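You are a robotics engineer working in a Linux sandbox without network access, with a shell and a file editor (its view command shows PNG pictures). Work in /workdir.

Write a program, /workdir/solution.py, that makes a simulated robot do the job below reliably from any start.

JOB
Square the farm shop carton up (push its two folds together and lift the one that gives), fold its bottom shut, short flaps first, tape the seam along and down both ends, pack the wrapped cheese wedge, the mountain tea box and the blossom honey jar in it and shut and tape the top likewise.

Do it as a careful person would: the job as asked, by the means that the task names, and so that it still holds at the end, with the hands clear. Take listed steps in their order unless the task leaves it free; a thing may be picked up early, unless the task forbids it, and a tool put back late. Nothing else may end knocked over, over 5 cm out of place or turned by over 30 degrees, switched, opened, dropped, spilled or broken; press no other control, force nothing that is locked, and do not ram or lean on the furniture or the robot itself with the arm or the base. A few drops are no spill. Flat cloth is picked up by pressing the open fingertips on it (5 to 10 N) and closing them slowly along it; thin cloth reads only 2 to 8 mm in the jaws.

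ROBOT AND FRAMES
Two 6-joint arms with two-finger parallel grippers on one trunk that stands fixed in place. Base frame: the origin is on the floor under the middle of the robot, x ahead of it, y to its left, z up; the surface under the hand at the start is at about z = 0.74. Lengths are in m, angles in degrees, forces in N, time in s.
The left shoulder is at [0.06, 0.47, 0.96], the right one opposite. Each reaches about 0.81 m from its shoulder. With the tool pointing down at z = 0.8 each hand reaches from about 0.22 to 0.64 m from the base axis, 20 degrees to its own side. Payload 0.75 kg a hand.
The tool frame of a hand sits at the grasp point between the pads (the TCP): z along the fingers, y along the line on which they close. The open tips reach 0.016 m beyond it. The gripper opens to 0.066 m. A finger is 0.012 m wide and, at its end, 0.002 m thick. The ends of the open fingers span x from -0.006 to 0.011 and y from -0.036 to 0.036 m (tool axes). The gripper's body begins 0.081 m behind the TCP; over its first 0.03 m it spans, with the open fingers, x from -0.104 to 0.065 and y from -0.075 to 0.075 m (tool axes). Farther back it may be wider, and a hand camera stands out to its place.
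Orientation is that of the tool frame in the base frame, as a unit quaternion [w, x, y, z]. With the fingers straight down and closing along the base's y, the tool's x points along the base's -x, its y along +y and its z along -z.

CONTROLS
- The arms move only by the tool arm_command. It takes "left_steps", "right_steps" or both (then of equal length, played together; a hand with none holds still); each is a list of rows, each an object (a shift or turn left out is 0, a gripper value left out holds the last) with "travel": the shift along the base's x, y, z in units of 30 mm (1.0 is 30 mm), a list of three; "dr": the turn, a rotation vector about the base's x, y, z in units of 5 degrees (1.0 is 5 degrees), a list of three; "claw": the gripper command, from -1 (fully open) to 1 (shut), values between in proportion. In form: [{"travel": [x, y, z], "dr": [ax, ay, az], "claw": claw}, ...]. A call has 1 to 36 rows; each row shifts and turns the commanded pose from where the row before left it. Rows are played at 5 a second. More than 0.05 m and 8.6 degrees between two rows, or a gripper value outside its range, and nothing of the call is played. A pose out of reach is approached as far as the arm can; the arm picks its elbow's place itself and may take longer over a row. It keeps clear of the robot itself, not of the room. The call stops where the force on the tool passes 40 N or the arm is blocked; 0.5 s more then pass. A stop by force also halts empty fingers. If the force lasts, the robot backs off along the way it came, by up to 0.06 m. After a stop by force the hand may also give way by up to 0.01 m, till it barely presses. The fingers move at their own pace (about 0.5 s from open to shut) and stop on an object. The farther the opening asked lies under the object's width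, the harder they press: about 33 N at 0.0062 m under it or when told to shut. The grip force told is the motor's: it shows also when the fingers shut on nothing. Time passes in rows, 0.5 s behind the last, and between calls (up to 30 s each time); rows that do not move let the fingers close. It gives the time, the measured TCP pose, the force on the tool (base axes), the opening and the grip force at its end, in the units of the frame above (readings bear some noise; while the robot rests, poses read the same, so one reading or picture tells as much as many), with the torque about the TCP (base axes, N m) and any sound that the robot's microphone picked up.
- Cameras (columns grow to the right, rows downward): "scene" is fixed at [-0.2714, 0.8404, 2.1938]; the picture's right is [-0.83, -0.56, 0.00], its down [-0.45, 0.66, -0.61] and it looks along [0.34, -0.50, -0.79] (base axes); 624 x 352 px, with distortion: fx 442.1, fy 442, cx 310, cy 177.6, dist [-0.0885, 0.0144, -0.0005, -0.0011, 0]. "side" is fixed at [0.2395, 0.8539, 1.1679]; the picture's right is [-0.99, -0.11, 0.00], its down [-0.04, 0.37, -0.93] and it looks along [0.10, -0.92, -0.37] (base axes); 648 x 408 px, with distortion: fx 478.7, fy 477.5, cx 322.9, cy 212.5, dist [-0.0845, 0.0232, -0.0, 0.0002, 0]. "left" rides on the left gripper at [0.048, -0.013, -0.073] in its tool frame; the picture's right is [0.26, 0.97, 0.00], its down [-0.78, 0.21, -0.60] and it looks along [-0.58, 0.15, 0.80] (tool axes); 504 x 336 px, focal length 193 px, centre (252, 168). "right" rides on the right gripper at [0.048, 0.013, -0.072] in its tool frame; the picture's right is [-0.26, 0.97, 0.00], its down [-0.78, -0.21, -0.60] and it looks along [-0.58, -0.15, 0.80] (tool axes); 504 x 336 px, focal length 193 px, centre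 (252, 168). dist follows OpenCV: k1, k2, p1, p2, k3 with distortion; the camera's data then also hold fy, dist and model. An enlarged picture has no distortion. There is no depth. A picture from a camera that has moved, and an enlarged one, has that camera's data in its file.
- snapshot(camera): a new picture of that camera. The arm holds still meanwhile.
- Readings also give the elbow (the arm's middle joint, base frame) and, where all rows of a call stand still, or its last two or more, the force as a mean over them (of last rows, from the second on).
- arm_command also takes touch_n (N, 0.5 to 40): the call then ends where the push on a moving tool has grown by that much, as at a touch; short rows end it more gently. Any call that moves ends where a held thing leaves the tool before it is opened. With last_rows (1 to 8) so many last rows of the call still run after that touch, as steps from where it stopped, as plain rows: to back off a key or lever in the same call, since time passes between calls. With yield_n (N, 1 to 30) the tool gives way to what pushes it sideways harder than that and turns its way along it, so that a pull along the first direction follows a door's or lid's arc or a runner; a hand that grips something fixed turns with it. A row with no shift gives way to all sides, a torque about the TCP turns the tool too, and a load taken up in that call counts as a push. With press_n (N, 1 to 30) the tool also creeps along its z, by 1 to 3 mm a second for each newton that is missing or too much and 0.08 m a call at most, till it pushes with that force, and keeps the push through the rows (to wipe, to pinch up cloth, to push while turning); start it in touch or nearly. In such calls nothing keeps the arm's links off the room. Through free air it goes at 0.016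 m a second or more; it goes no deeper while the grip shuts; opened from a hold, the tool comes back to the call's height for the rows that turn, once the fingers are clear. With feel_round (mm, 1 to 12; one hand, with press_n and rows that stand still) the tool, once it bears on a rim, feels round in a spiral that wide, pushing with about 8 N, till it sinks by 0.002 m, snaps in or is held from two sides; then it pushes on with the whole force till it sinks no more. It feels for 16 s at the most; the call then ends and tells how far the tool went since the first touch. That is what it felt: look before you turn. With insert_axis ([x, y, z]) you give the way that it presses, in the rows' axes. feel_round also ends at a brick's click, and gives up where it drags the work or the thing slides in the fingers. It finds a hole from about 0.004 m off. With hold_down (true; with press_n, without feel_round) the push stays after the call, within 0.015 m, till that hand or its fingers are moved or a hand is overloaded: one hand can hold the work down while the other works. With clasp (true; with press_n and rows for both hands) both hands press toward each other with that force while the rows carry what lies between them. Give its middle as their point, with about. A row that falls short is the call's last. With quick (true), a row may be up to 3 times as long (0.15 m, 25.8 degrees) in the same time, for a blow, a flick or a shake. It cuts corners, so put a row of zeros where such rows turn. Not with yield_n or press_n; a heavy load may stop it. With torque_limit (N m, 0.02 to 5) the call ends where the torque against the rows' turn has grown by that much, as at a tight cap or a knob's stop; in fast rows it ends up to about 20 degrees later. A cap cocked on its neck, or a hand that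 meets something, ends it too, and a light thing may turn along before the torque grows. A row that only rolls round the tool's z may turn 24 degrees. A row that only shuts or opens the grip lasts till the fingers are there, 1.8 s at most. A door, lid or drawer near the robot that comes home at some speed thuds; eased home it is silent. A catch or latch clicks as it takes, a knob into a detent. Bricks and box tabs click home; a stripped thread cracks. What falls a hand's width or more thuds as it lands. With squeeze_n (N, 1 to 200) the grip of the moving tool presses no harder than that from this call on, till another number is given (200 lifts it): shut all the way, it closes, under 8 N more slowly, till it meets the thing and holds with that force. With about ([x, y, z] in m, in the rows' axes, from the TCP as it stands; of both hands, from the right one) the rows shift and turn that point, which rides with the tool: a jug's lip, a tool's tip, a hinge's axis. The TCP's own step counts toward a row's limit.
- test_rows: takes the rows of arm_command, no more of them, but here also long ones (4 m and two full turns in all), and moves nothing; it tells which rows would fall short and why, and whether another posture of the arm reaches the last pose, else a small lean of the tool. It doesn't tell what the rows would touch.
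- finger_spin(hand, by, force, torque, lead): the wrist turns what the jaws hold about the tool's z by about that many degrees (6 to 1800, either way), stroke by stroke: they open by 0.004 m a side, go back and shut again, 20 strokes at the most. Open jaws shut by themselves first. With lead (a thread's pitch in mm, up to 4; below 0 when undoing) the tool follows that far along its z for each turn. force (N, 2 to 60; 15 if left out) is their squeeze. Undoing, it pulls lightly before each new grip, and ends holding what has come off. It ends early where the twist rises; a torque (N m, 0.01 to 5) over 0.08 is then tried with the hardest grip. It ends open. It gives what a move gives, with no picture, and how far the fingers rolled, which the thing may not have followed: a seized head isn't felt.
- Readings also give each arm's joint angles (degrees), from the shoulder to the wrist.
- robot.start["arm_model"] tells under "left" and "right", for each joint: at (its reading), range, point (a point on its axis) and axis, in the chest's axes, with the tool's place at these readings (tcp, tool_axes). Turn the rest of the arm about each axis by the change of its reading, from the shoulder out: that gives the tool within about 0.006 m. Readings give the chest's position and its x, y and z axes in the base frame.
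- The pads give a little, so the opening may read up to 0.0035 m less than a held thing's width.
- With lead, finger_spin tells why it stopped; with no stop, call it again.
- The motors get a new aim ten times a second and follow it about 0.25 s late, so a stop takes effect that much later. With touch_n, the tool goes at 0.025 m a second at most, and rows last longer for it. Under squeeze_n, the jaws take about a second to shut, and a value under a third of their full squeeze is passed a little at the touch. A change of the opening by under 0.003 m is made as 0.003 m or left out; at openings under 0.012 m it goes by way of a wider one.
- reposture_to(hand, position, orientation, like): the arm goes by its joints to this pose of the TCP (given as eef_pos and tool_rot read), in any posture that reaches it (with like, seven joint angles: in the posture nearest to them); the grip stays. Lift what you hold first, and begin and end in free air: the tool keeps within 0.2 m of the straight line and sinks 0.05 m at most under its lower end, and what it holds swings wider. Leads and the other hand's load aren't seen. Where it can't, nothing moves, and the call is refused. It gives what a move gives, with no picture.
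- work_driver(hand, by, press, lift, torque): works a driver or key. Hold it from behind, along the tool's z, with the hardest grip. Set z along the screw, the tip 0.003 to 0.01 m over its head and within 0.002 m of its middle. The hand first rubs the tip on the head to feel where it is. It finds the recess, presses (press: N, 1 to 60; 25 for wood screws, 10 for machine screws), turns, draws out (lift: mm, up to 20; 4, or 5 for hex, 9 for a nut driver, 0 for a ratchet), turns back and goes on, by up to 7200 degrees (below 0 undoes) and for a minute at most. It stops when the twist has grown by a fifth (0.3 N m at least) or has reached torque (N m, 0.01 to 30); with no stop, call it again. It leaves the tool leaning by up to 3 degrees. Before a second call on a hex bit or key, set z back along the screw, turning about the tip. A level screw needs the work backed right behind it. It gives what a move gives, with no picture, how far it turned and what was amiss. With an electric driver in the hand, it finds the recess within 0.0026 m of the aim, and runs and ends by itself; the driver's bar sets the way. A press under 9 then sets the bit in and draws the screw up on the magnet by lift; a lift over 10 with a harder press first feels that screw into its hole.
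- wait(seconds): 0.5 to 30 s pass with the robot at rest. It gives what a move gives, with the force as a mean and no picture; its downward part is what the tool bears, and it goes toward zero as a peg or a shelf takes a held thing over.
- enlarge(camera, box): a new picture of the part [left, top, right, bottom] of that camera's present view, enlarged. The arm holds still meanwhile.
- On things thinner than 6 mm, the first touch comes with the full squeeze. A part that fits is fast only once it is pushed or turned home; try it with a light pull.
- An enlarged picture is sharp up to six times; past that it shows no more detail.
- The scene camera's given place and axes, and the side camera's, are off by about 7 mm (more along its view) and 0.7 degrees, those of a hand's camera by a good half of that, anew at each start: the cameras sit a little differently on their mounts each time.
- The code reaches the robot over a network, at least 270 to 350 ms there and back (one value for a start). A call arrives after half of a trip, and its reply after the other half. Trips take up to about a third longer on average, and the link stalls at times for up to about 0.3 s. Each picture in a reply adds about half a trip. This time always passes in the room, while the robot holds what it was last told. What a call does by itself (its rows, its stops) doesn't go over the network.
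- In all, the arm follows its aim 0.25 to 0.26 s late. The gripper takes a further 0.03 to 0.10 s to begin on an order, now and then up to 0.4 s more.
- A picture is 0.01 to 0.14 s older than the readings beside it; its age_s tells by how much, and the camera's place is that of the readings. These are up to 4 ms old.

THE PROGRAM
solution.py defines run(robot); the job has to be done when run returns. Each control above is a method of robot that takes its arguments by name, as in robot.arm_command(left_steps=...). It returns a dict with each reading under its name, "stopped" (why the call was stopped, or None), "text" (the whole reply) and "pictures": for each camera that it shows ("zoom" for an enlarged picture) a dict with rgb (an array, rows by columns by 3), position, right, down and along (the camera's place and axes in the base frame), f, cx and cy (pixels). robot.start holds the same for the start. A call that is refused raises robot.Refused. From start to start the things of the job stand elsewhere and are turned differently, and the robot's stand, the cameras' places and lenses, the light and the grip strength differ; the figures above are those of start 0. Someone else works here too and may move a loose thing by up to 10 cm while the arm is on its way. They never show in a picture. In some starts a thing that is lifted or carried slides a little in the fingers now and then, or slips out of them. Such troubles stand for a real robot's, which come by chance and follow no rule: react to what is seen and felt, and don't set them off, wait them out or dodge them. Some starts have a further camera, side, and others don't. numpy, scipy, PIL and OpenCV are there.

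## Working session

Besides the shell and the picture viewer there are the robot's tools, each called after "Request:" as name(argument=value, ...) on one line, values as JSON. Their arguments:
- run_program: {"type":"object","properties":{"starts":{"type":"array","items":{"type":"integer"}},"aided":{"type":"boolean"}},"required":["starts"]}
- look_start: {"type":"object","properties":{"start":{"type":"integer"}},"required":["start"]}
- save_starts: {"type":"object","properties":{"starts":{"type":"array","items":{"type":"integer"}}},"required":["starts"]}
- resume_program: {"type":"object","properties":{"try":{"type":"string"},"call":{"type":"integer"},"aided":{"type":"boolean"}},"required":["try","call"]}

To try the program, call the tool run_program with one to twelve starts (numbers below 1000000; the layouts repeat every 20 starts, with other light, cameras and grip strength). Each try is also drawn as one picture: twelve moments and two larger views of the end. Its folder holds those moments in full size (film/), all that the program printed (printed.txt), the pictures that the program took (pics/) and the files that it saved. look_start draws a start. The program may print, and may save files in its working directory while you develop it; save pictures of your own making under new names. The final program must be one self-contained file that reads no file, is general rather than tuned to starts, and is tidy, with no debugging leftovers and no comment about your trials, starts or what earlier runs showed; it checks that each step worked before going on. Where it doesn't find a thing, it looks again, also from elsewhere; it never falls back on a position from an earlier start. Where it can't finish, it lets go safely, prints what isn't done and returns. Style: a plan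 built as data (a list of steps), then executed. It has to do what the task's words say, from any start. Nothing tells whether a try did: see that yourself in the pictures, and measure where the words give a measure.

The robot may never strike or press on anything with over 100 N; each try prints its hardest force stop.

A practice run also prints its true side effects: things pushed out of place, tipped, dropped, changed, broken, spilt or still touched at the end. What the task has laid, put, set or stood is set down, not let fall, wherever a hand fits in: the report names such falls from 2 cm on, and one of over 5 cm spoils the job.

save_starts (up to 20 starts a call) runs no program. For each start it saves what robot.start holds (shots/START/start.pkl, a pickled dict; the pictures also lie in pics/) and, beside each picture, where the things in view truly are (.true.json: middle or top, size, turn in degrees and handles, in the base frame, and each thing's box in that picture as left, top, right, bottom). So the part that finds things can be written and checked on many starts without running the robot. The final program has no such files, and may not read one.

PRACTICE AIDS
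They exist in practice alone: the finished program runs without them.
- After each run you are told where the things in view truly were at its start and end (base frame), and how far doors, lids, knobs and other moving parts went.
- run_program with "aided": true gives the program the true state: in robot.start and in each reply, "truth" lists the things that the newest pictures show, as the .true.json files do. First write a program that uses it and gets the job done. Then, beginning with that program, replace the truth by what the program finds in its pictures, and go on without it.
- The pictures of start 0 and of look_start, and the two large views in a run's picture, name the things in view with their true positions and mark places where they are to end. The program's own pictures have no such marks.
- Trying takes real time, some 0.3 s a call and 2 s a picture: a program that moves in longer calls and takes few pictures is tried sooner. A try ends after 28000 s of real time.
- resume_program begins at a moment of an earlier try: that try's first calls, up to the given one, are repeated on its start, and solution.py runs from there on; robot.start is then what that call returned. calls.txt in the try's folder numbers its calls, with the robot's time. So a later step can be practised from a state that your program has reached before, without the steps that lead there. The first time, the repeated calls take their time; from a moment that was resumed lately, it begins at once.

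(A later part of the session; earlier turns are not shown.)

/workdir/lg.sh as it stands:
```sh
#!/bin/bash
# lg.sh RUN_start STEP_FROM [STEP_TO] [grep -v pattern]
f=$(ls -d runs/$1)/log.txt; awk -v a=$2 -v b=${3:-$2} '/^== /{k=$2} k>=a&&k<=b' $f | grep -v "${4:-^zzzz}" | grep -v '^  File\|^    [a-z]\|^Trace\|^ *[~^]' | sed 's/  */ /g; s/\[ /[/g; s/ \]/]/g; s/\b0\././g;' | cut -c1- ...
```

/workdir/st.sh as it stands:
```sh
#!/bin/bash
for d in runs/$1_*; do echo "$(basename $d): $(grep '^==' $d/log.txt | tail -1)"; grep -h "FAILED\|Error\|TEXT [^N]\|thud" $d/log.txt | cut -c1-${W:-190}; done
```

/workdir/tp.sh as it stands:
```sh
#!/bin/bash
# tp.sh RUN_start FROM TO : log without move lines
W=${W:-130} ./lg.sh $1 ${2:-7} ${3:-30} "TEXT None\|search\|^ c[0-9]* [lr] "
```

Request:
run_program(starts=[1,2,4,5], aided=true)

```text
start 1: the program ran to its end; ended at 1028 s after 397 calls; force stops 0; side effects: none; picture: runs/084_start1/film.png
truly, at the start (base frame, m): farm shop carton middle [0.346, -0.311, 0.742], turned -94.0 degrees; wrapped cheese wedge middle [0.312, 0.008, 0.76], turned -160.0 degrees; farm shop carton inside top [0.302, -0.307, 0.818], turned -94.0 degrees; mountain tea box middle [0.404, -0.127, 0.76], turned 22.0 degrees; blossom honey jar middle [0.57, -0.028, 0.771], turned 46.0 degrees; farm shop carton back bottom flap middle [0.247, -0.454, 0.751], turned to 0.0 degrees (shut 90.0, open 0.0); farm shop carton front bottom flap middle [0.258, -0.304, 0.742], turned to 0.0 degrees (shut 90.0, open 0.0); farm shop carton back wall middle [0.335, -0.46, 0.751], turned to 178.0 degrees (shut 90.0, open 0.0); farm shop carton left bottom flap middle [0.264, -0.269, 0.748], turned to 0.0 degrees (shut 90.0, open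 0.0); farm shop carton right bottom flap middle [0.248, -0.489, 0.744], turned to -0.0 degrees (shut 90.0, open 0.0); farm shop carton left wall middle [0.349, -0.276, 0.748], turned to 2.0 degrees (shut 90.0, open 0.0); farm shop carton right wall middle [0.333, -0.495, 0.744], turned to 2.0 degrees (shut 90.0, open 0.0); farm shop carton back top flap middle [0.424, -0.467, 0.751], turned to 0.0 degrees (shut 90.0, open 0.0); farm shop carton front top flap middle [0.435, -0.317, 0.742], turned to 0.0 degrees (shut 90.0, open 0.0); farm shop carton left top flap middle [0.434, -0.282, 0.748], turned to 0.0 degrees (shut 90.0, open 0.0); farm shop carton right top flap middle [0.417, -0.502, 0.744], turned to -0.0 degrees (shut 90.0, open 0.0)
truly, at the end (base frame, m): farm shop carton middle [0.329, -0.069, 0.792], turned 159.0 degrees; wrapped cheese wedge middle [0.415, -0.026, 0.767], turned -111.0 degrees; mountain tea box middle [0.301, 0.02, 0.767], turned -110.0 degrees; blossom honey jar middle [0.238, 0.237, 0.771], turned -43.0 degrees; farm shop carton right bottom flap middle [0.289, 0.026, 0.746], turned to 90.0 degrees (shut 90.0, open 0.0); farm shop carton right wall middle [0.254, 0.041, 0.792], turned to 92.1 degrees (shut 90.0, open 0.0); farm shop carton front bottom flap middle [0.342, -0.034, 0.742], turned to 90.3 degrees (shut 90.0, open 0.0); farm shop carton back bottom flap middle [0.375, 0.037, 0.742], turned to 90.3 degrees (shut 90.0, open 0.0); farm shop carton back wall middle [0.389, 0.072, 0.792], turned to 87.9 degrees (shut 90.0, open 0.0); farm shop carton right top flap middle [0.254, 0.041, 0.877], turned to -0.0 degrees (shut 90.0, open 0.0); farm shop carton front top flap middle [0.322, -0.088, 0.876], turned to -30.9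 degrees (shut 90.0, open 0.0); farm shop carton left bottom flap middle [0.428, -0.023, 0.746], turned to 90.0 degrees (shut 90.0, open 0.0); farm shop carton back top flap middle [0.396, 0.092, 0.875], turned to -33.1 degrees (shut 90.0, open 0.0); farm shop carton left wall middle [0.463, -0.038, 0.792], turned to 92.1 degrees (shut 90.0, open 0.0); farm shop carton left top flap middle [0.463, -0.038, 0.877], turned to -0.0 degrees (shut 90.0, open 0.0)
truly, parts that move: farm shop carton back bottom flap turns from 90 (shut) to 0 (open) degrees: 0 at the start, 0 to 90.5 on the way, 90.3 at the end; farm shop carton front bottom flap turns from 90 (shut) to 0 (open) degrees: 0 at the start, -0.5 to 90.4 on the way, 90.3 at the end; farm shop carton back wall turns from 90 (shut) to 0 (open) degrees: 178 at the start, 45 to 178 on the way, 87.9 at the end; farm shop carton left bottom flap turns from 90 (shut) to 0 (open) degrees: 0 at the start, 0 to 154.4 on the way, 90 at the end; farm shop carton right bottom flap turns from 90 (shut) to 0 (open) degrees: -0 at the start, -0 to 151.3 on the way, 90 at the end; farm shop carton left wall turns from 90 (shut) to 0 (open) degrees: 2 at the start, 2 to 135 on the way, 92.1 at the end; farm shop carton right wall turns from 90 (shut) to 0 (open) degrees: 2 at the start, 2 to 135 on the way, 92.1 at the end; farm shop carton back top flap turns from 90 (shut) to 0 (open) degrees: 0 at the start, -66.7 to 3.1 on the way, -33.1 at the end
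calls 397

start 2: the program ran to its end; ended at 240 s after 77 calls; force stops 0; side effects: parcel tea is still touched; picture: runs/084_start2/film.png
truly, at the start (base frame, m): farm shop carton middle [0.465, -0.086, 0.742], turned -98.0 degrees; wrapped cheese wedge middle [0.246, 0.128, 0.76], turned 143.0 degrees; farm shop carton inside top [0.421, -0.08, 0.818], turned -98.0 degrees; mountain tea box middle [0.388, 0.207, 0.76], turned -94.0 degrees; blossom honey jar middle [0.464, 0.077, 0.771], turned 82.0 degrees; farm shop carton back bottom flap middle [0.357, -0.222, 0.751], turned to 0.0 degrees (shut 90.0, open 0.0); farm shop carton front bottom flap middle [0.377, -0.074, 0.742], turned to 0.0 degrees (shut 90.0, open 0.0); farm shop carton right bottom flap middle [0.356, -0.258, 0.744], turned to -0.0 degrees (shut 90.0, open 0.0); farm shop carton left bottom flap middle [0.385, -0.039, 0.748], turned to 0.0 degrees (shut 90.0, open 0.0); farm shop carton back wall middle [0.445, -0.234, 0.751], turned to 178.0 degrees (shut 90.0, open 0.0); farm shop carton right wall middle [0.44, -0.269, 0.744], turned to 2.0 degrees (shut 90.0, open 0.0); farm shop carton left wall middle [0.469, -0.051, 0.748], turned to 2.0 degrees (shut 90.0, open 0.0); farm shop carton back top flap middle [0.533, -0.246, 0.751], turned to 0.0 degrees (shut 90.0, open 0.0); farm shop carton front top flap middle [0.553, -0.098, 0.742], turned to 0.0 degrees (shut 90.0, open 0.0); farm shop carton right top flap middle [0.524, -0.28, 0.744], turned to -0.0 degrees (shut 90.0, open 0.0); farm shop carton left top flap middle [0.554, -0.062, 0.748], turned to 0.0 degrees (shut 90.0, open 0.0)
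truly, at the end (base frame, m): farm shop carton middle [0.465, -0.086, 0.742], turned -98.0 degrees; wrapped cheese wedge middle [0.57, 0.258, 0.76], turned 1.0 degrees; farm shop carton inside top [0.421, -0.08, 0.818], turned -98.0 degrees; mountain tea box middle [0.225, 0.225, 0.794], turned -180.0 degrees; blossom honey jar middle [0.464, 0.077, 0.771], turned 82.0 degrees; farm shop carton left bottom flap middle [0.385, -0.039, 0.748], turned to 0.0 degrees (shut 90.0, open 0.0); red tape gun middle [0.378, -0.516, 0.769], turned 23.0 degrees; farm shop carton front bottom flap middle [0.377, -0.074, 0.742], turned to 0.0 degrees (shut 90.0, open 0.0); farm shop carton right bottom flap middle [0.356, -0.258, 0.744], turned to -0.0 degrees (shut 90.0, open 0.0); farm shop carton left wall middle [0.469, -0.051, 0.748], turned to 2.0 degrees (shut 90.0, open 0.0); farm shop carton back bottom flap middle [0.357, -0.222, 0.751], turned to 0.0 degrees (shut 90.0, open 0.0); farm shop carton right wall middle [0.44, -0.269, 0.744], turned to 2.0 degrees (shut 90.0, open 0.0); farm shop carton back wall middle [0.445, -0.234, 0.751], turned to 178.0 degrees (shut 90.0, open 0.0); farm shop carton right top flap middle [0.524, -0.28, 0.744], turned to -0.0 degrees (shut 90.0, open 0.0); farm shop carton back top flap middle [0.533, -0.246, 0.751], turned to 0.0 degrees (shut 90.0, open 0.0); farm shop carton left top flap middle [0.554, -0.062, 0.748], turned to 0.0 degrees (shut 90.0, open 0.0)
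truly, parts that move: farm shop carton back bottom flap turns from 90 (shut) to 0 (open) degrees: 0 at the start, 0 to 0 on the way, 0 at the end; farm shop carton front bottom flap turns from 90 (shut) to 0 (open) degrees: 0 at the start, 0 to 0 on the way, 0 at the end; farm shop carton right bottom flap turns from 90 (shut) to 0 (open) degrees: -0 at the start, -0 to -0 on the way, -0 at the end; farm shop carton left bottom flap turns from 90 (shut) to 0 (open) degrees: 0 at the start, 0 to 0 on the way, 0 at the end; farm shop carton back wall turns from 90 (shut) to 0 (open) degrees: 178 at the start, 178 to 178 on the way, 178 at the end; farm shop carton right wall turns from 90 (shut) to 0 (open) degrees: 2 at the start, 2 to 2 on the way, 2 at the end; farm shop carton left wall turns from 90 (shut) to 0 (open) degrees: 2 at the start, 2 to 2 on the way, 2 at the end; farm shop carton back top flap turns from 90 (shut) to 0 (open) degrees: 0 at the start, 0 to 0 on the way, 0 at the end
calls 77

start 4: the program ran to its end; ended at 898 s after 381 calls; force stops 1, the hardest at 40 N; side effects: parcel back bottom is still touched; parcel gun is still touched; picture: runs/084_start4/film.png
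truly, at the start (base frame, m): farm shop carton middle [0.299, -0.181, 0.742], turned -84.0 degrees; wrapped cheese wedge middle [0.395, 0.15, 0.76], turned 57.0 degrees; farm shop carton inside top [0.254, -0.186, 0.818], turned -84.0 degrees; mountain tea box middle [0.557, -0.071, 0.76], turned -159.0 degrees; blossom honey jar middle [0.281, 0.178, 0.771], turned -70.0 degrees; farm shop carton back wall middle [0.316, -0.33, 0.751], turned to 178.0 degrees (shut 90.0, open 0.0); farm shop carton back top flap middle [0.404, -0.32, 0.751], turned to 0.0 degrees (shut 90.0, open 0.0); farm shop carton left wall middle [0.295, -0.147, 0.748], turned to 2.0 degrees (shut 90.0, open 0.0); farm shop carton front top flap middle [0.387, -0.171, 0.742], turned to 0.0 degrees (shut 90.0, open 0.0); farm shop carton left top flap middle [0.379, -0.137, 0.748], turned to 0.0 degrees (shut 90.0, open 0.0); farm shop carton right wall middle [0.32, -0.365, 0.744], turned to 2.0 degrees (shut 90.0, open 0.0); farm shop carton right top flap middle [0.404, -0.356, 0.744], turned to -0.0 degrees (shut 90.0, open 0.0); farm shop carton back bottom flap middle [0.227, -0.34, 0.751], turned to 0.0 degrees (shut 90.0, open 0.0); farm shop carton left bottom flap middle [0.21, -0.156, 0.748], turned to 0.0 degrees (shut 90.0, open 0.0); farm shop carton front bottom flap middle [0.21, -0.191, 0.742], turned to 0.0 degrees (shut 90.0, open 0.0); farm shop carton right bottom flap middle [0.235, -0.375, 0.744], turned to -0.0 degrees (shut 90.0, open 0.0)
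truly, at the end (base frame, m): farm shop carton middle [0.323, -0.095, 0.866], turned -21.0 degrees; wrapped cheese wedge middle [0.574, 0.259, 0.76], turned 0.0 degrees; farm shop carton inside top [0.35, -0.024, 0.911], turned -21.0 degrees; mountain tea box middle [0.578, 0.167, 0.76], turned 180.0 degrees; blossom honey jar middle [0.245, 0.23, 0.771], turned -72.0 degrees; farm shop carton right bottom flap middle [0.416, -0.05, 0.91], turned to 94.4 degrees (shut 90.0, open 0.0); farm shop carton right wall middle [0.452, -0.062, 0.866], turned to 92.2 degrees (shut 90.0, open 0.0); farm shop carton back bottom flap middle [0.358, 0.015, 0.917], turned to 90.5 degrees (shut 90.0, open 0.0); farm shop carton front bottom flap middle [0.336, -0.06, 0.917], turned to 90.4 degrees (shut 90.0, open 0.0); red tape gun middle [0.17, 0.07, 1.033], turned -59.0 degrees; farm shop carton back wall middle [0.372, 0.05, 0.866], turned to 87.8 degrees (shut 90.0, open 0.0); farm shop carton left bottom flap middle [0.279, 0.005, 0.909], turned to 96.2 degrees (shut 90.0, open 0.0); farm shop carton right top flap middle [0.452, -0.062, 0.782], turned to 0.0 degrees (shut 90.0, open 0.0); farm shop carton back top flap middle [0.372, 0.052, 0.778], turned to -1.9 degrees (shut 90.0, open 0.0); farm shop carton front top flap middle [0.323, -0.094, 0.778], turned to 2.8 degrees (shut 90.0, open 0.0); farm shop carton left wall middle [0.243, 0.017, 0.866], turned to 92.2 degrees (shut 90.0, open 0.0)
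truly, parts that move: farm shop carton back wall turns from 90 (shut) to 0 (open) degrees: 178 at the start, 45 to 178 on the way, 87.8 at the end; farm shop carton back top flap turns from 90 (shut) to 0 (open) degrees: 0 at the start, -2.6 to 0.7 on the way, -1.9 at the end; farm shop carton left wall turns from 90 (shut) to 0 (open) degrees: 2 at the start, 2 to 135 on the way, 92.2 at the end; farm shop carton front top flap turns from 90 (shut) to 0 (open) degrees: 0 at the start, 0 to 3.9 on the way, 2.8 at the end; farm shop carton left top flap turns from 90 (shut) to 0 (open) degrees: 0 at the start, 0 to 1.8 on the way, 1.2 at the end; farm shop carton right wall turns from 90 (shut) to 0 (open) degrees: 2 at the start, 2 to 135 on the way, 92.2 at the end; farm shop carton right top flap turns from 90 (shut) to 0 (open) degrees: -0 at the start, -0 to -0 on the way, 0 at the end; farm shop carton back bottom flap turns from 90 (shut) to 0 (open) degrees: 0 at the start, 0 to 90.5 on the way, 90.5 at the end
calls 381

start 5: the program ran to its end; ended at 218 s after 76 calls; force stops 0; side effects: parcel tea is still touched; picture: runs/084_start5/film.png
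truly, at the start (base frame, m): farm shop carton middle [0.309, -0.172, 0.742], turned -93.0 degrees; wrapped cheese wedge middle [0.353, 0.135, 0.76], turned 111.0 degrees; farm shop carton inside top [0.265, -0.169, 0.818], turned -93.0 degrees; mountain tea box middle [0.5, 0.139, 0.76], turned -84.0 degrees; blossom honey jar middle [0.383, -0.007, 0.771], turned 144.0 degrees; farm shop carton left wall middle [0.311, -0.137, 0.748], turned to 2.0 degrees (shut 90.0, open 0.0); farm shop carton left bottom flap middle [0.227, -0.132, 0.748], turned to 0.0 degrees (shut 90.0, open 0.0); farm shop carton front bottom flap middle [0.221, -0.167, 0.742], turned to 0.0 degrees (shut 90.0, open 0.0); farm shop carton left top flap middle [0.396, -0.142, 0.748], turned to 0.0 degrees (shut 90.0, open 0.0); farm shop carton front top flap middle [0.398, -0.177, 0.742], turned to 0.0 degrees (shut 90.0, open 0.0); farm shop carton back wall middle [0.3, -0.322, 0.751], turned to 178.0 degrees (shut 90.0, open 0.0); farm shop carton back bottom flap middle [0.212, -0.316, 0.751], turned to 0.0 degrees (shut 90.0, open 0.0); farm shop carton back top flap middle [0.389, -0.327, 0.751], turned to 0.0 degrees (shut 90.0, open 0.0)
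truly, at the end (base frame, m): farm shop carton middle [0.309, -0.172, 0.742], turned -93.0 degrees; wrapped cheese wedge middle [0.573, 0.261, 0.76], turned -1.0 degrees; farm shop carton inside top [0.265, -0.169, 0.818], turned -93.0 degrees; mountain tea box middle [0.235, 0.23, 0.798], turned -1.0 degrees; blossom honey jar middle [0.383, -0.007, 0.771], turned 144.0 degrees; farm shop carton back wall middle [0.3, -0.322, 0.751], turned to 178.0 degrees (shut 90.0, open 0.0); farm shop carton back top flap middle [0.389, -0.327, 0.751], turned to 0.0 degrees (shut 90.0, open 0.0); farm shop carton back bottom flap middle [0.212, -0.316, 0.751], turned to 0.0 degrees (shut 90.0, open 0.0); farm shop carton left bottom flap middle [0.227, -0.132, 0.748], turned to 0.0 degrees (shut 90.0, open 0.0); red tape gun middle [0.411, -0.625, 0.769], turned 30.0 degrees; farm shop carton left wall middle [0.311, -0.137, 0.748], turned to 2.0 degrees (shut 90.0, open 0.0); farm shop carton front bottom flap middle [0.221, -0.167, 0.742], turned to 0.0 degrees (shut 90.0, open 0.0); farm shop carton left top flap middle [0.396, -0.142, 0.748], turned to 0.0 degrees (shut 90.0, open 0.0); farm shop carton front top flap middle [0.398, -0.177, 0.742], turned to 0.0 degrees (shut 90.0, open 0.0)
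truly, parts that move: farm shop carton left wall turns from 90 (shut) to 0 (open) degrees: 2 at the start, 2 to 2 on the way, 2 at the end; farm shop carton left bottom flap turns from 90 (shut) to 0 (open) degrees: 0 at the start, 0 to 0 on the way, 0 at the end; farm shop carton front bottom flap turns from 90 (shut) to 0 (open) degrees: 0 at the start, 0 to 0 on the way, 0 at the end; farm shop carton left top flap turns from 90 (shut) to 0 (open) degrees: 0 at the start, 0 to 0 on the way, 0 at the end; farm shop carton front top flap turns from 90 (shut) to 0 (open) degrees: 0 at the start, 0 to 0 on the way, 0 at the end; farm shop carton back wall turns from 90 (shut) to 0 (open) degrees: 178 at the start, 178 to 178 on the way, 178 at the end; farm shop carton back bottom flap turns from 90 (shut) to 0 (open) degrees: 0 at the start, 0 to 0 on the way, 0 at the end; farm shop carton back top flap turns from 90 (shut) to 0 (open) degrees: 0 at the start, 0 to 0 on the way, 0 at the end
calls 76
```

```bash
cd /workdir; ./st.sh 084
```

```text
084_start1: == 17 pack the tea box (call 380)
   FAILED c397 a move leads out of the arms' reach ['pack:1552', '_logged_move:1955', 'move:371']
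084_start2: == 1 set the goods aside (call 47)
   FAILED c77 an arm was stopped on its way ['make_room:1174', 'set_aside:1166', 'set_down:1106']
084_start4: == 9 tape the bottom's far end (call 189)
..   c381 TEXT stopped in row 3 (right hand): the force on the tool passed its limit at 40 N (the readings are from after the stop); the commanded pose is now the measured one {'stops so far
   FAILED c381 an arm was stopped on its way ['tape_near_end:1803', 'tape_seam:1741', 'set_roller:1687']
084_start5: == 1 set the goods aside (call 44)
   FAILED c76 an arm was stopped on its way ['make_room:1174', 'set_aside:1166', 'set_down:1106']
```

```bash
cd /workdir; W=170 ./lg.sh 084_start2 1 1 | tail -7; W=150 ./lg.sh 084_start1 17 17 | tail -9; ./tp.sh 084_start1 9 10; ./tp.sh 084_start4 9 10 | cut -c1-110 | awk 'NR<45 || NR%4==0'
```

```text
 c73 l [.391 .184 .889] e [-.9 -.3 -2.4] [.1 .5 .2] F [0 -1 -6] w .0504 q [-44 28 84 8 81 -137]
 c74 l [.215 .229 .892] e [1. -1.3 .5] [-.4 -.2 .2] F [4 -8 -2] w .0504 q [-66 -7 134 16 50 -81]
 HELD c75 tea box [1. -8. -1. 10.] sup .61 err mm [18. 3. -3.]
 c76 l [.233 .229 .802] e [1.3 -.7 4.6] [-.6 -.1 -.3] F [-4 2 20] w .0507 q [-62 8 138 24 31 -88]
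 c77 TEXT None {'left hand out of reach, approached as far as the arm can': "row 3 (row 3: the arm would meet the robot's body; short by .004 m and .0 degrees)"}
 c77 l [.233 .229 .786] e [. . .] [. . .] F [2 0 19] w .0507 q [-62 12 138 28 28 -92]
 FAILED c77 an arm was stopped on its way ['make_room:1174', 'set_aside:1166', 'set_down:1106']
 c389 l [.579 .166 .77] e [-. -.6 -.] [-.3 -.1 -.1] F [-11 7 3] w .0657 q [-32 55 58 9 56 -39]
 c391 l [.552 .166 .885] e [-.8 -.5 -6.5] [.4 .5 -.2] F [13 -8 -4] w .0505 q [-34 41 61 8 67 -39]
 c392 l [.553 .165 .971] e [.3 -1.7 -6.7] [.2 .4 -.] F [1 -2 -5] w .0505 q [-34 40 48 8 82 -36]
 c393 l [.332 .001 .963] e [-.1 -2.1 -1.7] [.3 .4 -.2] F [16 -19 3] w .0505 q [-50 52 30 -25 109 50]
 HELD c394 tea box [2. 5. -1. 16.] sup .89 err mm [1. -4. 3.]
 c395 l [.312 .011 .818] e [-.6 2.5 5.2] [-.4 -.3 -.2] F [0 0 2] w .0505 q [-52 50 60 -22 82 61]
 c396 l [.31 .01 .797] e [.2 .6 3.7] [-.2 -.1 -.1] F [2 -2 3] w .0505 q [-52 52 61 -23 80 61]
 c397 l [.31 .01 .797] e [.2 .6 3.7] [-.2 -.1 -.1] F [2 -4 -1] w .066 q [-52 52 61 -23 80 61]
 FAILED c397 a move leads out of the arms' reach ['pack:1552', '_logged_move:1955', 'move:371']
== 9 tape the bottom's far end (call 201)
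 HELD c205 tape gun [-1. 4. -2. 1.] sup .62 err mm [1. -8. -2.]
c208 125 0 -45 f9 e 5 -4 -3 M-1.6 @126 -6 -45 p81 ax 2 8 in -7 -1 5 C -13 -3 1 R
c210 125 0 -38 f9 e 5 -3 -5 M-1.4 @125 -7 -39 p81 ax 4 8 in -9 -1 4 C -13 -3 1 R
c214 125 0 -17 f9 e 4 -3 -5 M-1.1 @126 -9 -19 p81 ax 6 9 in -11 -1 4 C -13 -3 1 R
c216 125 0 24 f0 e 2 4 -12 M0.3 @143 7 15 p72 ax 1 5 in -8 -1 2 C -14 -3 1 R
c219 91 0 12 f10 e 12 -5 -17 M-.7 @124 -16 1 p67 ax 2 -8 in -9 -1 2 C -14 -3 1 R
c223 86 0 12 f10 e 0 0 -3 M-.5 @100 -1 14 p69 ax 3 -11 in -9 -1 1 C -14 -3 1 
c227 65 0 12 f10 e 4 -2 -3 M-.4 @87 -4 14 p68 ax 2 -11 in -8 -1 1 C -14 -3 1 R
c230 51 0 12 f10 e 5 -1 -4 M-.3 @77 -6 13 p67 ax 3 -10 in -9 -1 2 C -14 -3 1 R
c234 30 0 12 f10 e 4 -2 -4 M-.5 @55 -6 13 p67 ax 3 -10 in -9 -1 1 C -14 -3 1 R
..== 10 tape the bottom's seam and near end (call 237)
c239 25 0 24 f0 e -3 1 -3 M0.4 @39 4 28 p45 ax -2 6 in -7 -1 1 C -13 0 1 R
c242 42 0 12 f10 e -2 1 -2 M-1.0 @49 -5 14 p44 ax -1 -12 in -8 -1 2 C -13 -0 1 R
c246 21 0 12 f10 e 2 1 -5 M-.8 @35 -9 13 p42 ax -2 -11 in -8 -1 3 C -13 -0 1 R
c250 -0 0 12 f10 e 1 1 -7 M-.9 @15 -9 13 p40 ax -1 -10 in -8 -1 3 C -13 -0 1 R
c253 -14 0 12 f10 e 1 0 -6 M-.8 @1 -9 13 p39 ax -1 -10 in -8 -1 3 C -13 -0 1 R
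c257 -35 0 12 f10 e 1 2 -6 M-.8 @-21 -7 12 p38 ax -2 -11 in -8 -1 3 C -13 -0 1 R
c260 -49 0 12 f10 e 0 1 -6 M-.7 @-37 -8 12 p37 ax -2 -10 in -8 -1 3 C -13 -0 1 R
.. c264 l [.483 .092 1.004] e [1.3 -. 2.] [-.1 . .1] F [-12 6 -3] w .0297 q [-31 29 65 -32 70 154]
c267 -49 0 24 f0 e -3 0 -4 M0.3 @-48 -0 18 p42 ax -6 6 in -5 -3 -4 C -13 -3 1 R
c269 -49 0 12 f10 e -3 1 -4 M-1.2 @-39 -3 14 p37 ax -3 -12 in -7 -1 3 C -13 -3 1 
..c273 -61 0 12 f10 e 2 2 -5 M-1.0 @-44 -6 13 p36 ax -3 -11 in -7 -1 4 C -13 -3 1 
c276 -69 0 12 f10 e 1 2 -5 M-1.0 @-55 -6 12 p36 ax -3 -11 in -7 -1 3 C -13 -3 1 R
..c280 -81 0 12 f10 e 2 1 -5 M-1.0 @-65 -5 13 p34 ax -3 -11 in -7 -1 4 C -13 -3 1 
c283 -89 0 12 f10 e 1 1 -5 M-.9 @-75 -6 12 p34 ax -3 -11 in -7 -1 3 C -13 -3 1 R
..c287 -101 0 12 f10 e 0 1 -5 M-1.0 @-89 -6 13 p34 ax -4 -11 in -6 -1 3 C -13 -3 1 
c289 -105 0 12 f10 e -1 1 -5 M-.9 @-92 -8 13 p33 ax -4 -11 in -7 -1 4 C -13 -3 1 R
c294 -129 0 -16 f7 e -5 -4 -2 M1.0 @-128 -7 -14 p18 ax 14 10 in -3 -1 -4 C -8 -4 5 R
c298 -129 0 -37 f7 e -8 -5 0 M0.9 @-128 -4 -25 p15 ax 14 11 in -3 -2 -4 C -8 -4 5 R
c302 -129 0 -58 f7 e -8 -6 0 M0.9 @-128 -5 -46 p15 ax 14 11 in -3 -2 -4 C -7 -4 6 R
c305 -129 0 -48 f3 e -5 -3 -10 M0.5 @-132 -4 -56 p48 ax 16 13 in -3 -2 -4 C -8 -5 6 S
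== 9 tape the bottom's far end (call 189)
 HELD c193 tape gun [3. 5. -1. 4.] sup .50 err mm [8. 7. -3.]
c196 125 0 -45 f9 e -2 0 -2 M-1.2 @126 -22 -37 p78 ax 8 14 in -11 -7 8 C -8 -9 -1 
..c200 125 0 -24 f9 e -2 1 -4 M-.7 @127 -21 -18 p78 ax 8 14 in -11 -7 8 C -8 -10 -1 
c206 125 13 -45 f10 e -7 0 -2 M-1.1 @126 -11 -40 p77 ax 7 14 in -9 -8 10 C -9 -9 -1 R
c210 125 13 -24 f10 e -6 2 -3 M-1.0 @127 -10 -20 p77 ax 9 15 in -11 -8 11 C -9 -9 -2 R
c214 125 13 -3 f10 e -8 3 1 M-.8 @124 -12 6 p78 ax 9 15 in -12 -9 10 C -9 -9 -2 R
c218 91 13 12 f10 e 0 0 6 M-.7 @95 -4 14 p72 ax 1 -11 in -6 -7 -1 C -9 -9 -2 
c220 84 13 12 f10 e 1 -3 6 M-.7 @91 -6 14 p72 ax 2 -11 in -6 -7 -2 C -9 -9 -2 R
..c224 63 13 12 f10 e 1 -1 2 M-.3 @89 -10 13 p66 ax 3 -9 in -8 -7 3 C -9 -9 -2 
..c230 91 13 12 f12 e 1 0 7 M-.6 @89 -5 13 p74 ax -2 -11 in -3 -7 -2 C -9 -9 -2 
..c234 70 13 12 f12 e 2 -1 4 M-.5 @85 -13 13 p69 ax 2 -9 in -6 -7 1 C -9 -9 -2 
..c238 49 13 12 f12 e 5 -2 0 M-.7 @83 -17 13 p65 ax 3 -8 in -7 -7 4 C -9 -9 -2 
..c244 91 26 12 f12 e 1 -1 7 M-.6 @89 4 13 p74 ax 1 -10 in -6 -8 -2 C -9 -9 -2 
..c248 70 26 12 f12 e 1 -1 4 M-.4 @85 1 13 p69 ax 2 -9 in -6 -7 1 C -9 -9 -2 
..c252 49 26 12 f12 e 4 -3 1 M-.7 @81 -4 13 p65 ax 3 -8 in -7 -7 4 C -9 -10 -2 
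c255 35 26 12 f12 e 6 -3 -1 M-.8 @74 -8 12 p64 ax 3 -7 in -7 -8 4 C -9 -10 -2 R
..== 10 tape the bottom's seam and near end (call 258)
c260 25 26 24 f0 e 0 1 -1 M0.3 @27 8 21 p49 ax -5 9 in -5 -8 -3 C -9 -7 -2 R
c263 47 26 12 f10 e 2 1 -1 M-1.0 @60 -0 12 p44 ax -4 -8 in -6 -8 4 C -9 -8 -1 R
c265 40 26 12 f10 e 5 -1 -1 M-.8 @56 -4 12 p44 ax -4 -8 in -6 -8 4 C -9 -8 -1 R
c269 19 26 12 f10 e 4 0 -5 M-.8 @37 -9 12 p41 ax -3 -5 in -9 -9 5 C -9 -8 -1 R
..c273 -2 26 12 f10 e 4 2 -8 M-.8 @18 -14 11 p39 ax -4 -3 in -9 -10 5 C -9 -8 -1 
c277 -16 26 24 f0 e 2 0 -1 M0.1 @-14 3 20 p44 ax -7 9 in -4 -9 -4 C -9 -8 -1 R
c280 26 26 12 f12 e 1 1 -2 M-1.1 @40 -14 10 p43 ax -2 -3 in -9 -10 5 C -10 -8 -2 R
..c284 5 26 12 f12 e 4 0 -9 M-.8 @29 -21 11 p39 ax -3 -1 in -10 -10 7 C -10 -8 -2 
..c288 -16 26 12 f12 e 4 1 -9 M-.8 @7 -21 11 p38 ax -3 -1 in -10 -10 7 C -10 -8 -2 
c292 -30 26 24 f0 e 1 0 -2 M0.1 @-29 -1 20 p43 ax -9 9 in -3 -10 -3 C -10 -8 -2 SR
c294 26 39 24 f0 e 1 4 -11 M0.2 @29 16 13 p47 ax -8 10 in -3 -10 -3 C -10 -8 -2 S
c296 26 39 12 f12 e 1 1 -3 M-1.1 @41 -3 10 p43 ax -3 -3 in -9 -11 5 C -10 -8 -2 R
c299 12 39 12 f12 e 4 1 -8 M-.7 @38 -9 11 p39 ax -3 -1 in -10 -11 7 C -10 -8 -2 R
c303 -9 39 12 f12 e 5 1 -9 M-.7 @17 -9 11 p38 ax -3 -1 in -10 -10 7 C -10 -8 -2 R
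c306 -23 39 12 f12 e 6 1 -11 M-.9 @2 -11 10 p37 ax -4 -1 in -10 -11 7 C -10 -8 -2 R
c310 -44 39 12 f12 e 4 2 -11 M-.7 @-19 -11 11 p35 ax -5 -1 in -10 -11 8 C -10 -8 -2 R
c313 -58 39 12 f12 e 6 2 -10 M-.7 @-33 -10 11 p34 ax -5 -1 in -10 -10 8 C -10 -8 -2 R
. c316 l [.475 .094 1.001] e [-1.2 .7 -.8] [. .1 .3] F [-9 6 -2] w .0297 q [-32 28 69 -32 66 160]
c320 -58 39 12 f10 e 0 3 -4 M-1.0 @-44 -3 11 p36 ax -9 -7 in -4 -12 7 C -9 -12 -2 
..c324 -70 39 12 f10 e 2 2 -8 M-.8 @-52 -9 10 p35 ax -10 -5 in -5 -13 8 C -9 -12 -2 
c326 -74 39 12 f10 e 3 2 -8 M-.7 @-58 -22 10 p35 ax -10 -0 in -9 -15 7 C -9 -12 -2 R
..c330 -86 39 12 f10 e 4 2 -8 M-.7 @-71 -24 10 p34 ax -10 -0 in -9 -16 7 C -9 -12 -2 
..c334 -98 39 12 f10 e 6 2 -8 M-.6 @-81 -24 9 p34 ax -11 -0 in -9 -16 7 C -9 -12 -2 
..c338 -110 39 12 f10 e 5 1 -8 M-.7 @-94 -24 9 p33 ax -10 0 in -10 -16 7 C -9 -12 -2 
c342 -70 39 12 f12 e -1 3 -9 M-1.0 @-55 -13 10 p35 ax -6 0 in -11 -13 8 C -9 -12 -2 
..c346 -82 39 12 f12 e 4 2 -10 M-.9 @-61 -16 10 p33 ax -7 -0 in -10 -13 9 C -9 -12 -2 
c361 -122 39 24 f0 e 1 2 -1 M0.0 @-133 -28 24 p37 ax -24 6 in 6 -22 -1 C -9 -13 -2 S
..c376 -106 52 12 f12 e 5 2 -12 M-.7 @-101 -62 11 p33 ax -22 5 in -6 -27 11 C -9 -13 -2 
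```

```bash
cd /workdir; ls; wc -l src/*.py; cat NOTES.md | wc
```

```text
NOTES.md
build.py
cal1.py
cal2.py
clr.py
dev.py
dry.py
dry2.py
grid.py
kp.py
lg.sh
lst.py
lst2.py
mk.py
mos.py
pics
plot.py
reach.py
runs
shots
solution.py
src
st.sh
start0
sub.py
t1.py
t10.py
t11.py
t12.py
t13.py
t14.py
t15.py
t16.py
t17.py
t18.py
t19.py
t2.py
t20.py
t21.py
t22.py
t23.py
t24.py
t25.py
t26.py
t27.py
t28.py
t3.py
t4.py
t5.py
t6.py
t7.py
t8.py
t9.py
tl.sh
tp.sh
v
vd.py
x
   209 src/a_geom.py
   211 src/b_arms.py
   367 src/c_vision.py
   150 src/d1_find.py
   237 src/d2_goods.py
   197 src/d3_carton.py
   183 src/d4_flaps.py
   293 src/d5_tape.py
    84 src/e_plan.py
   133 src/z_dev.py
  2064 total
     87    2621   14973
```

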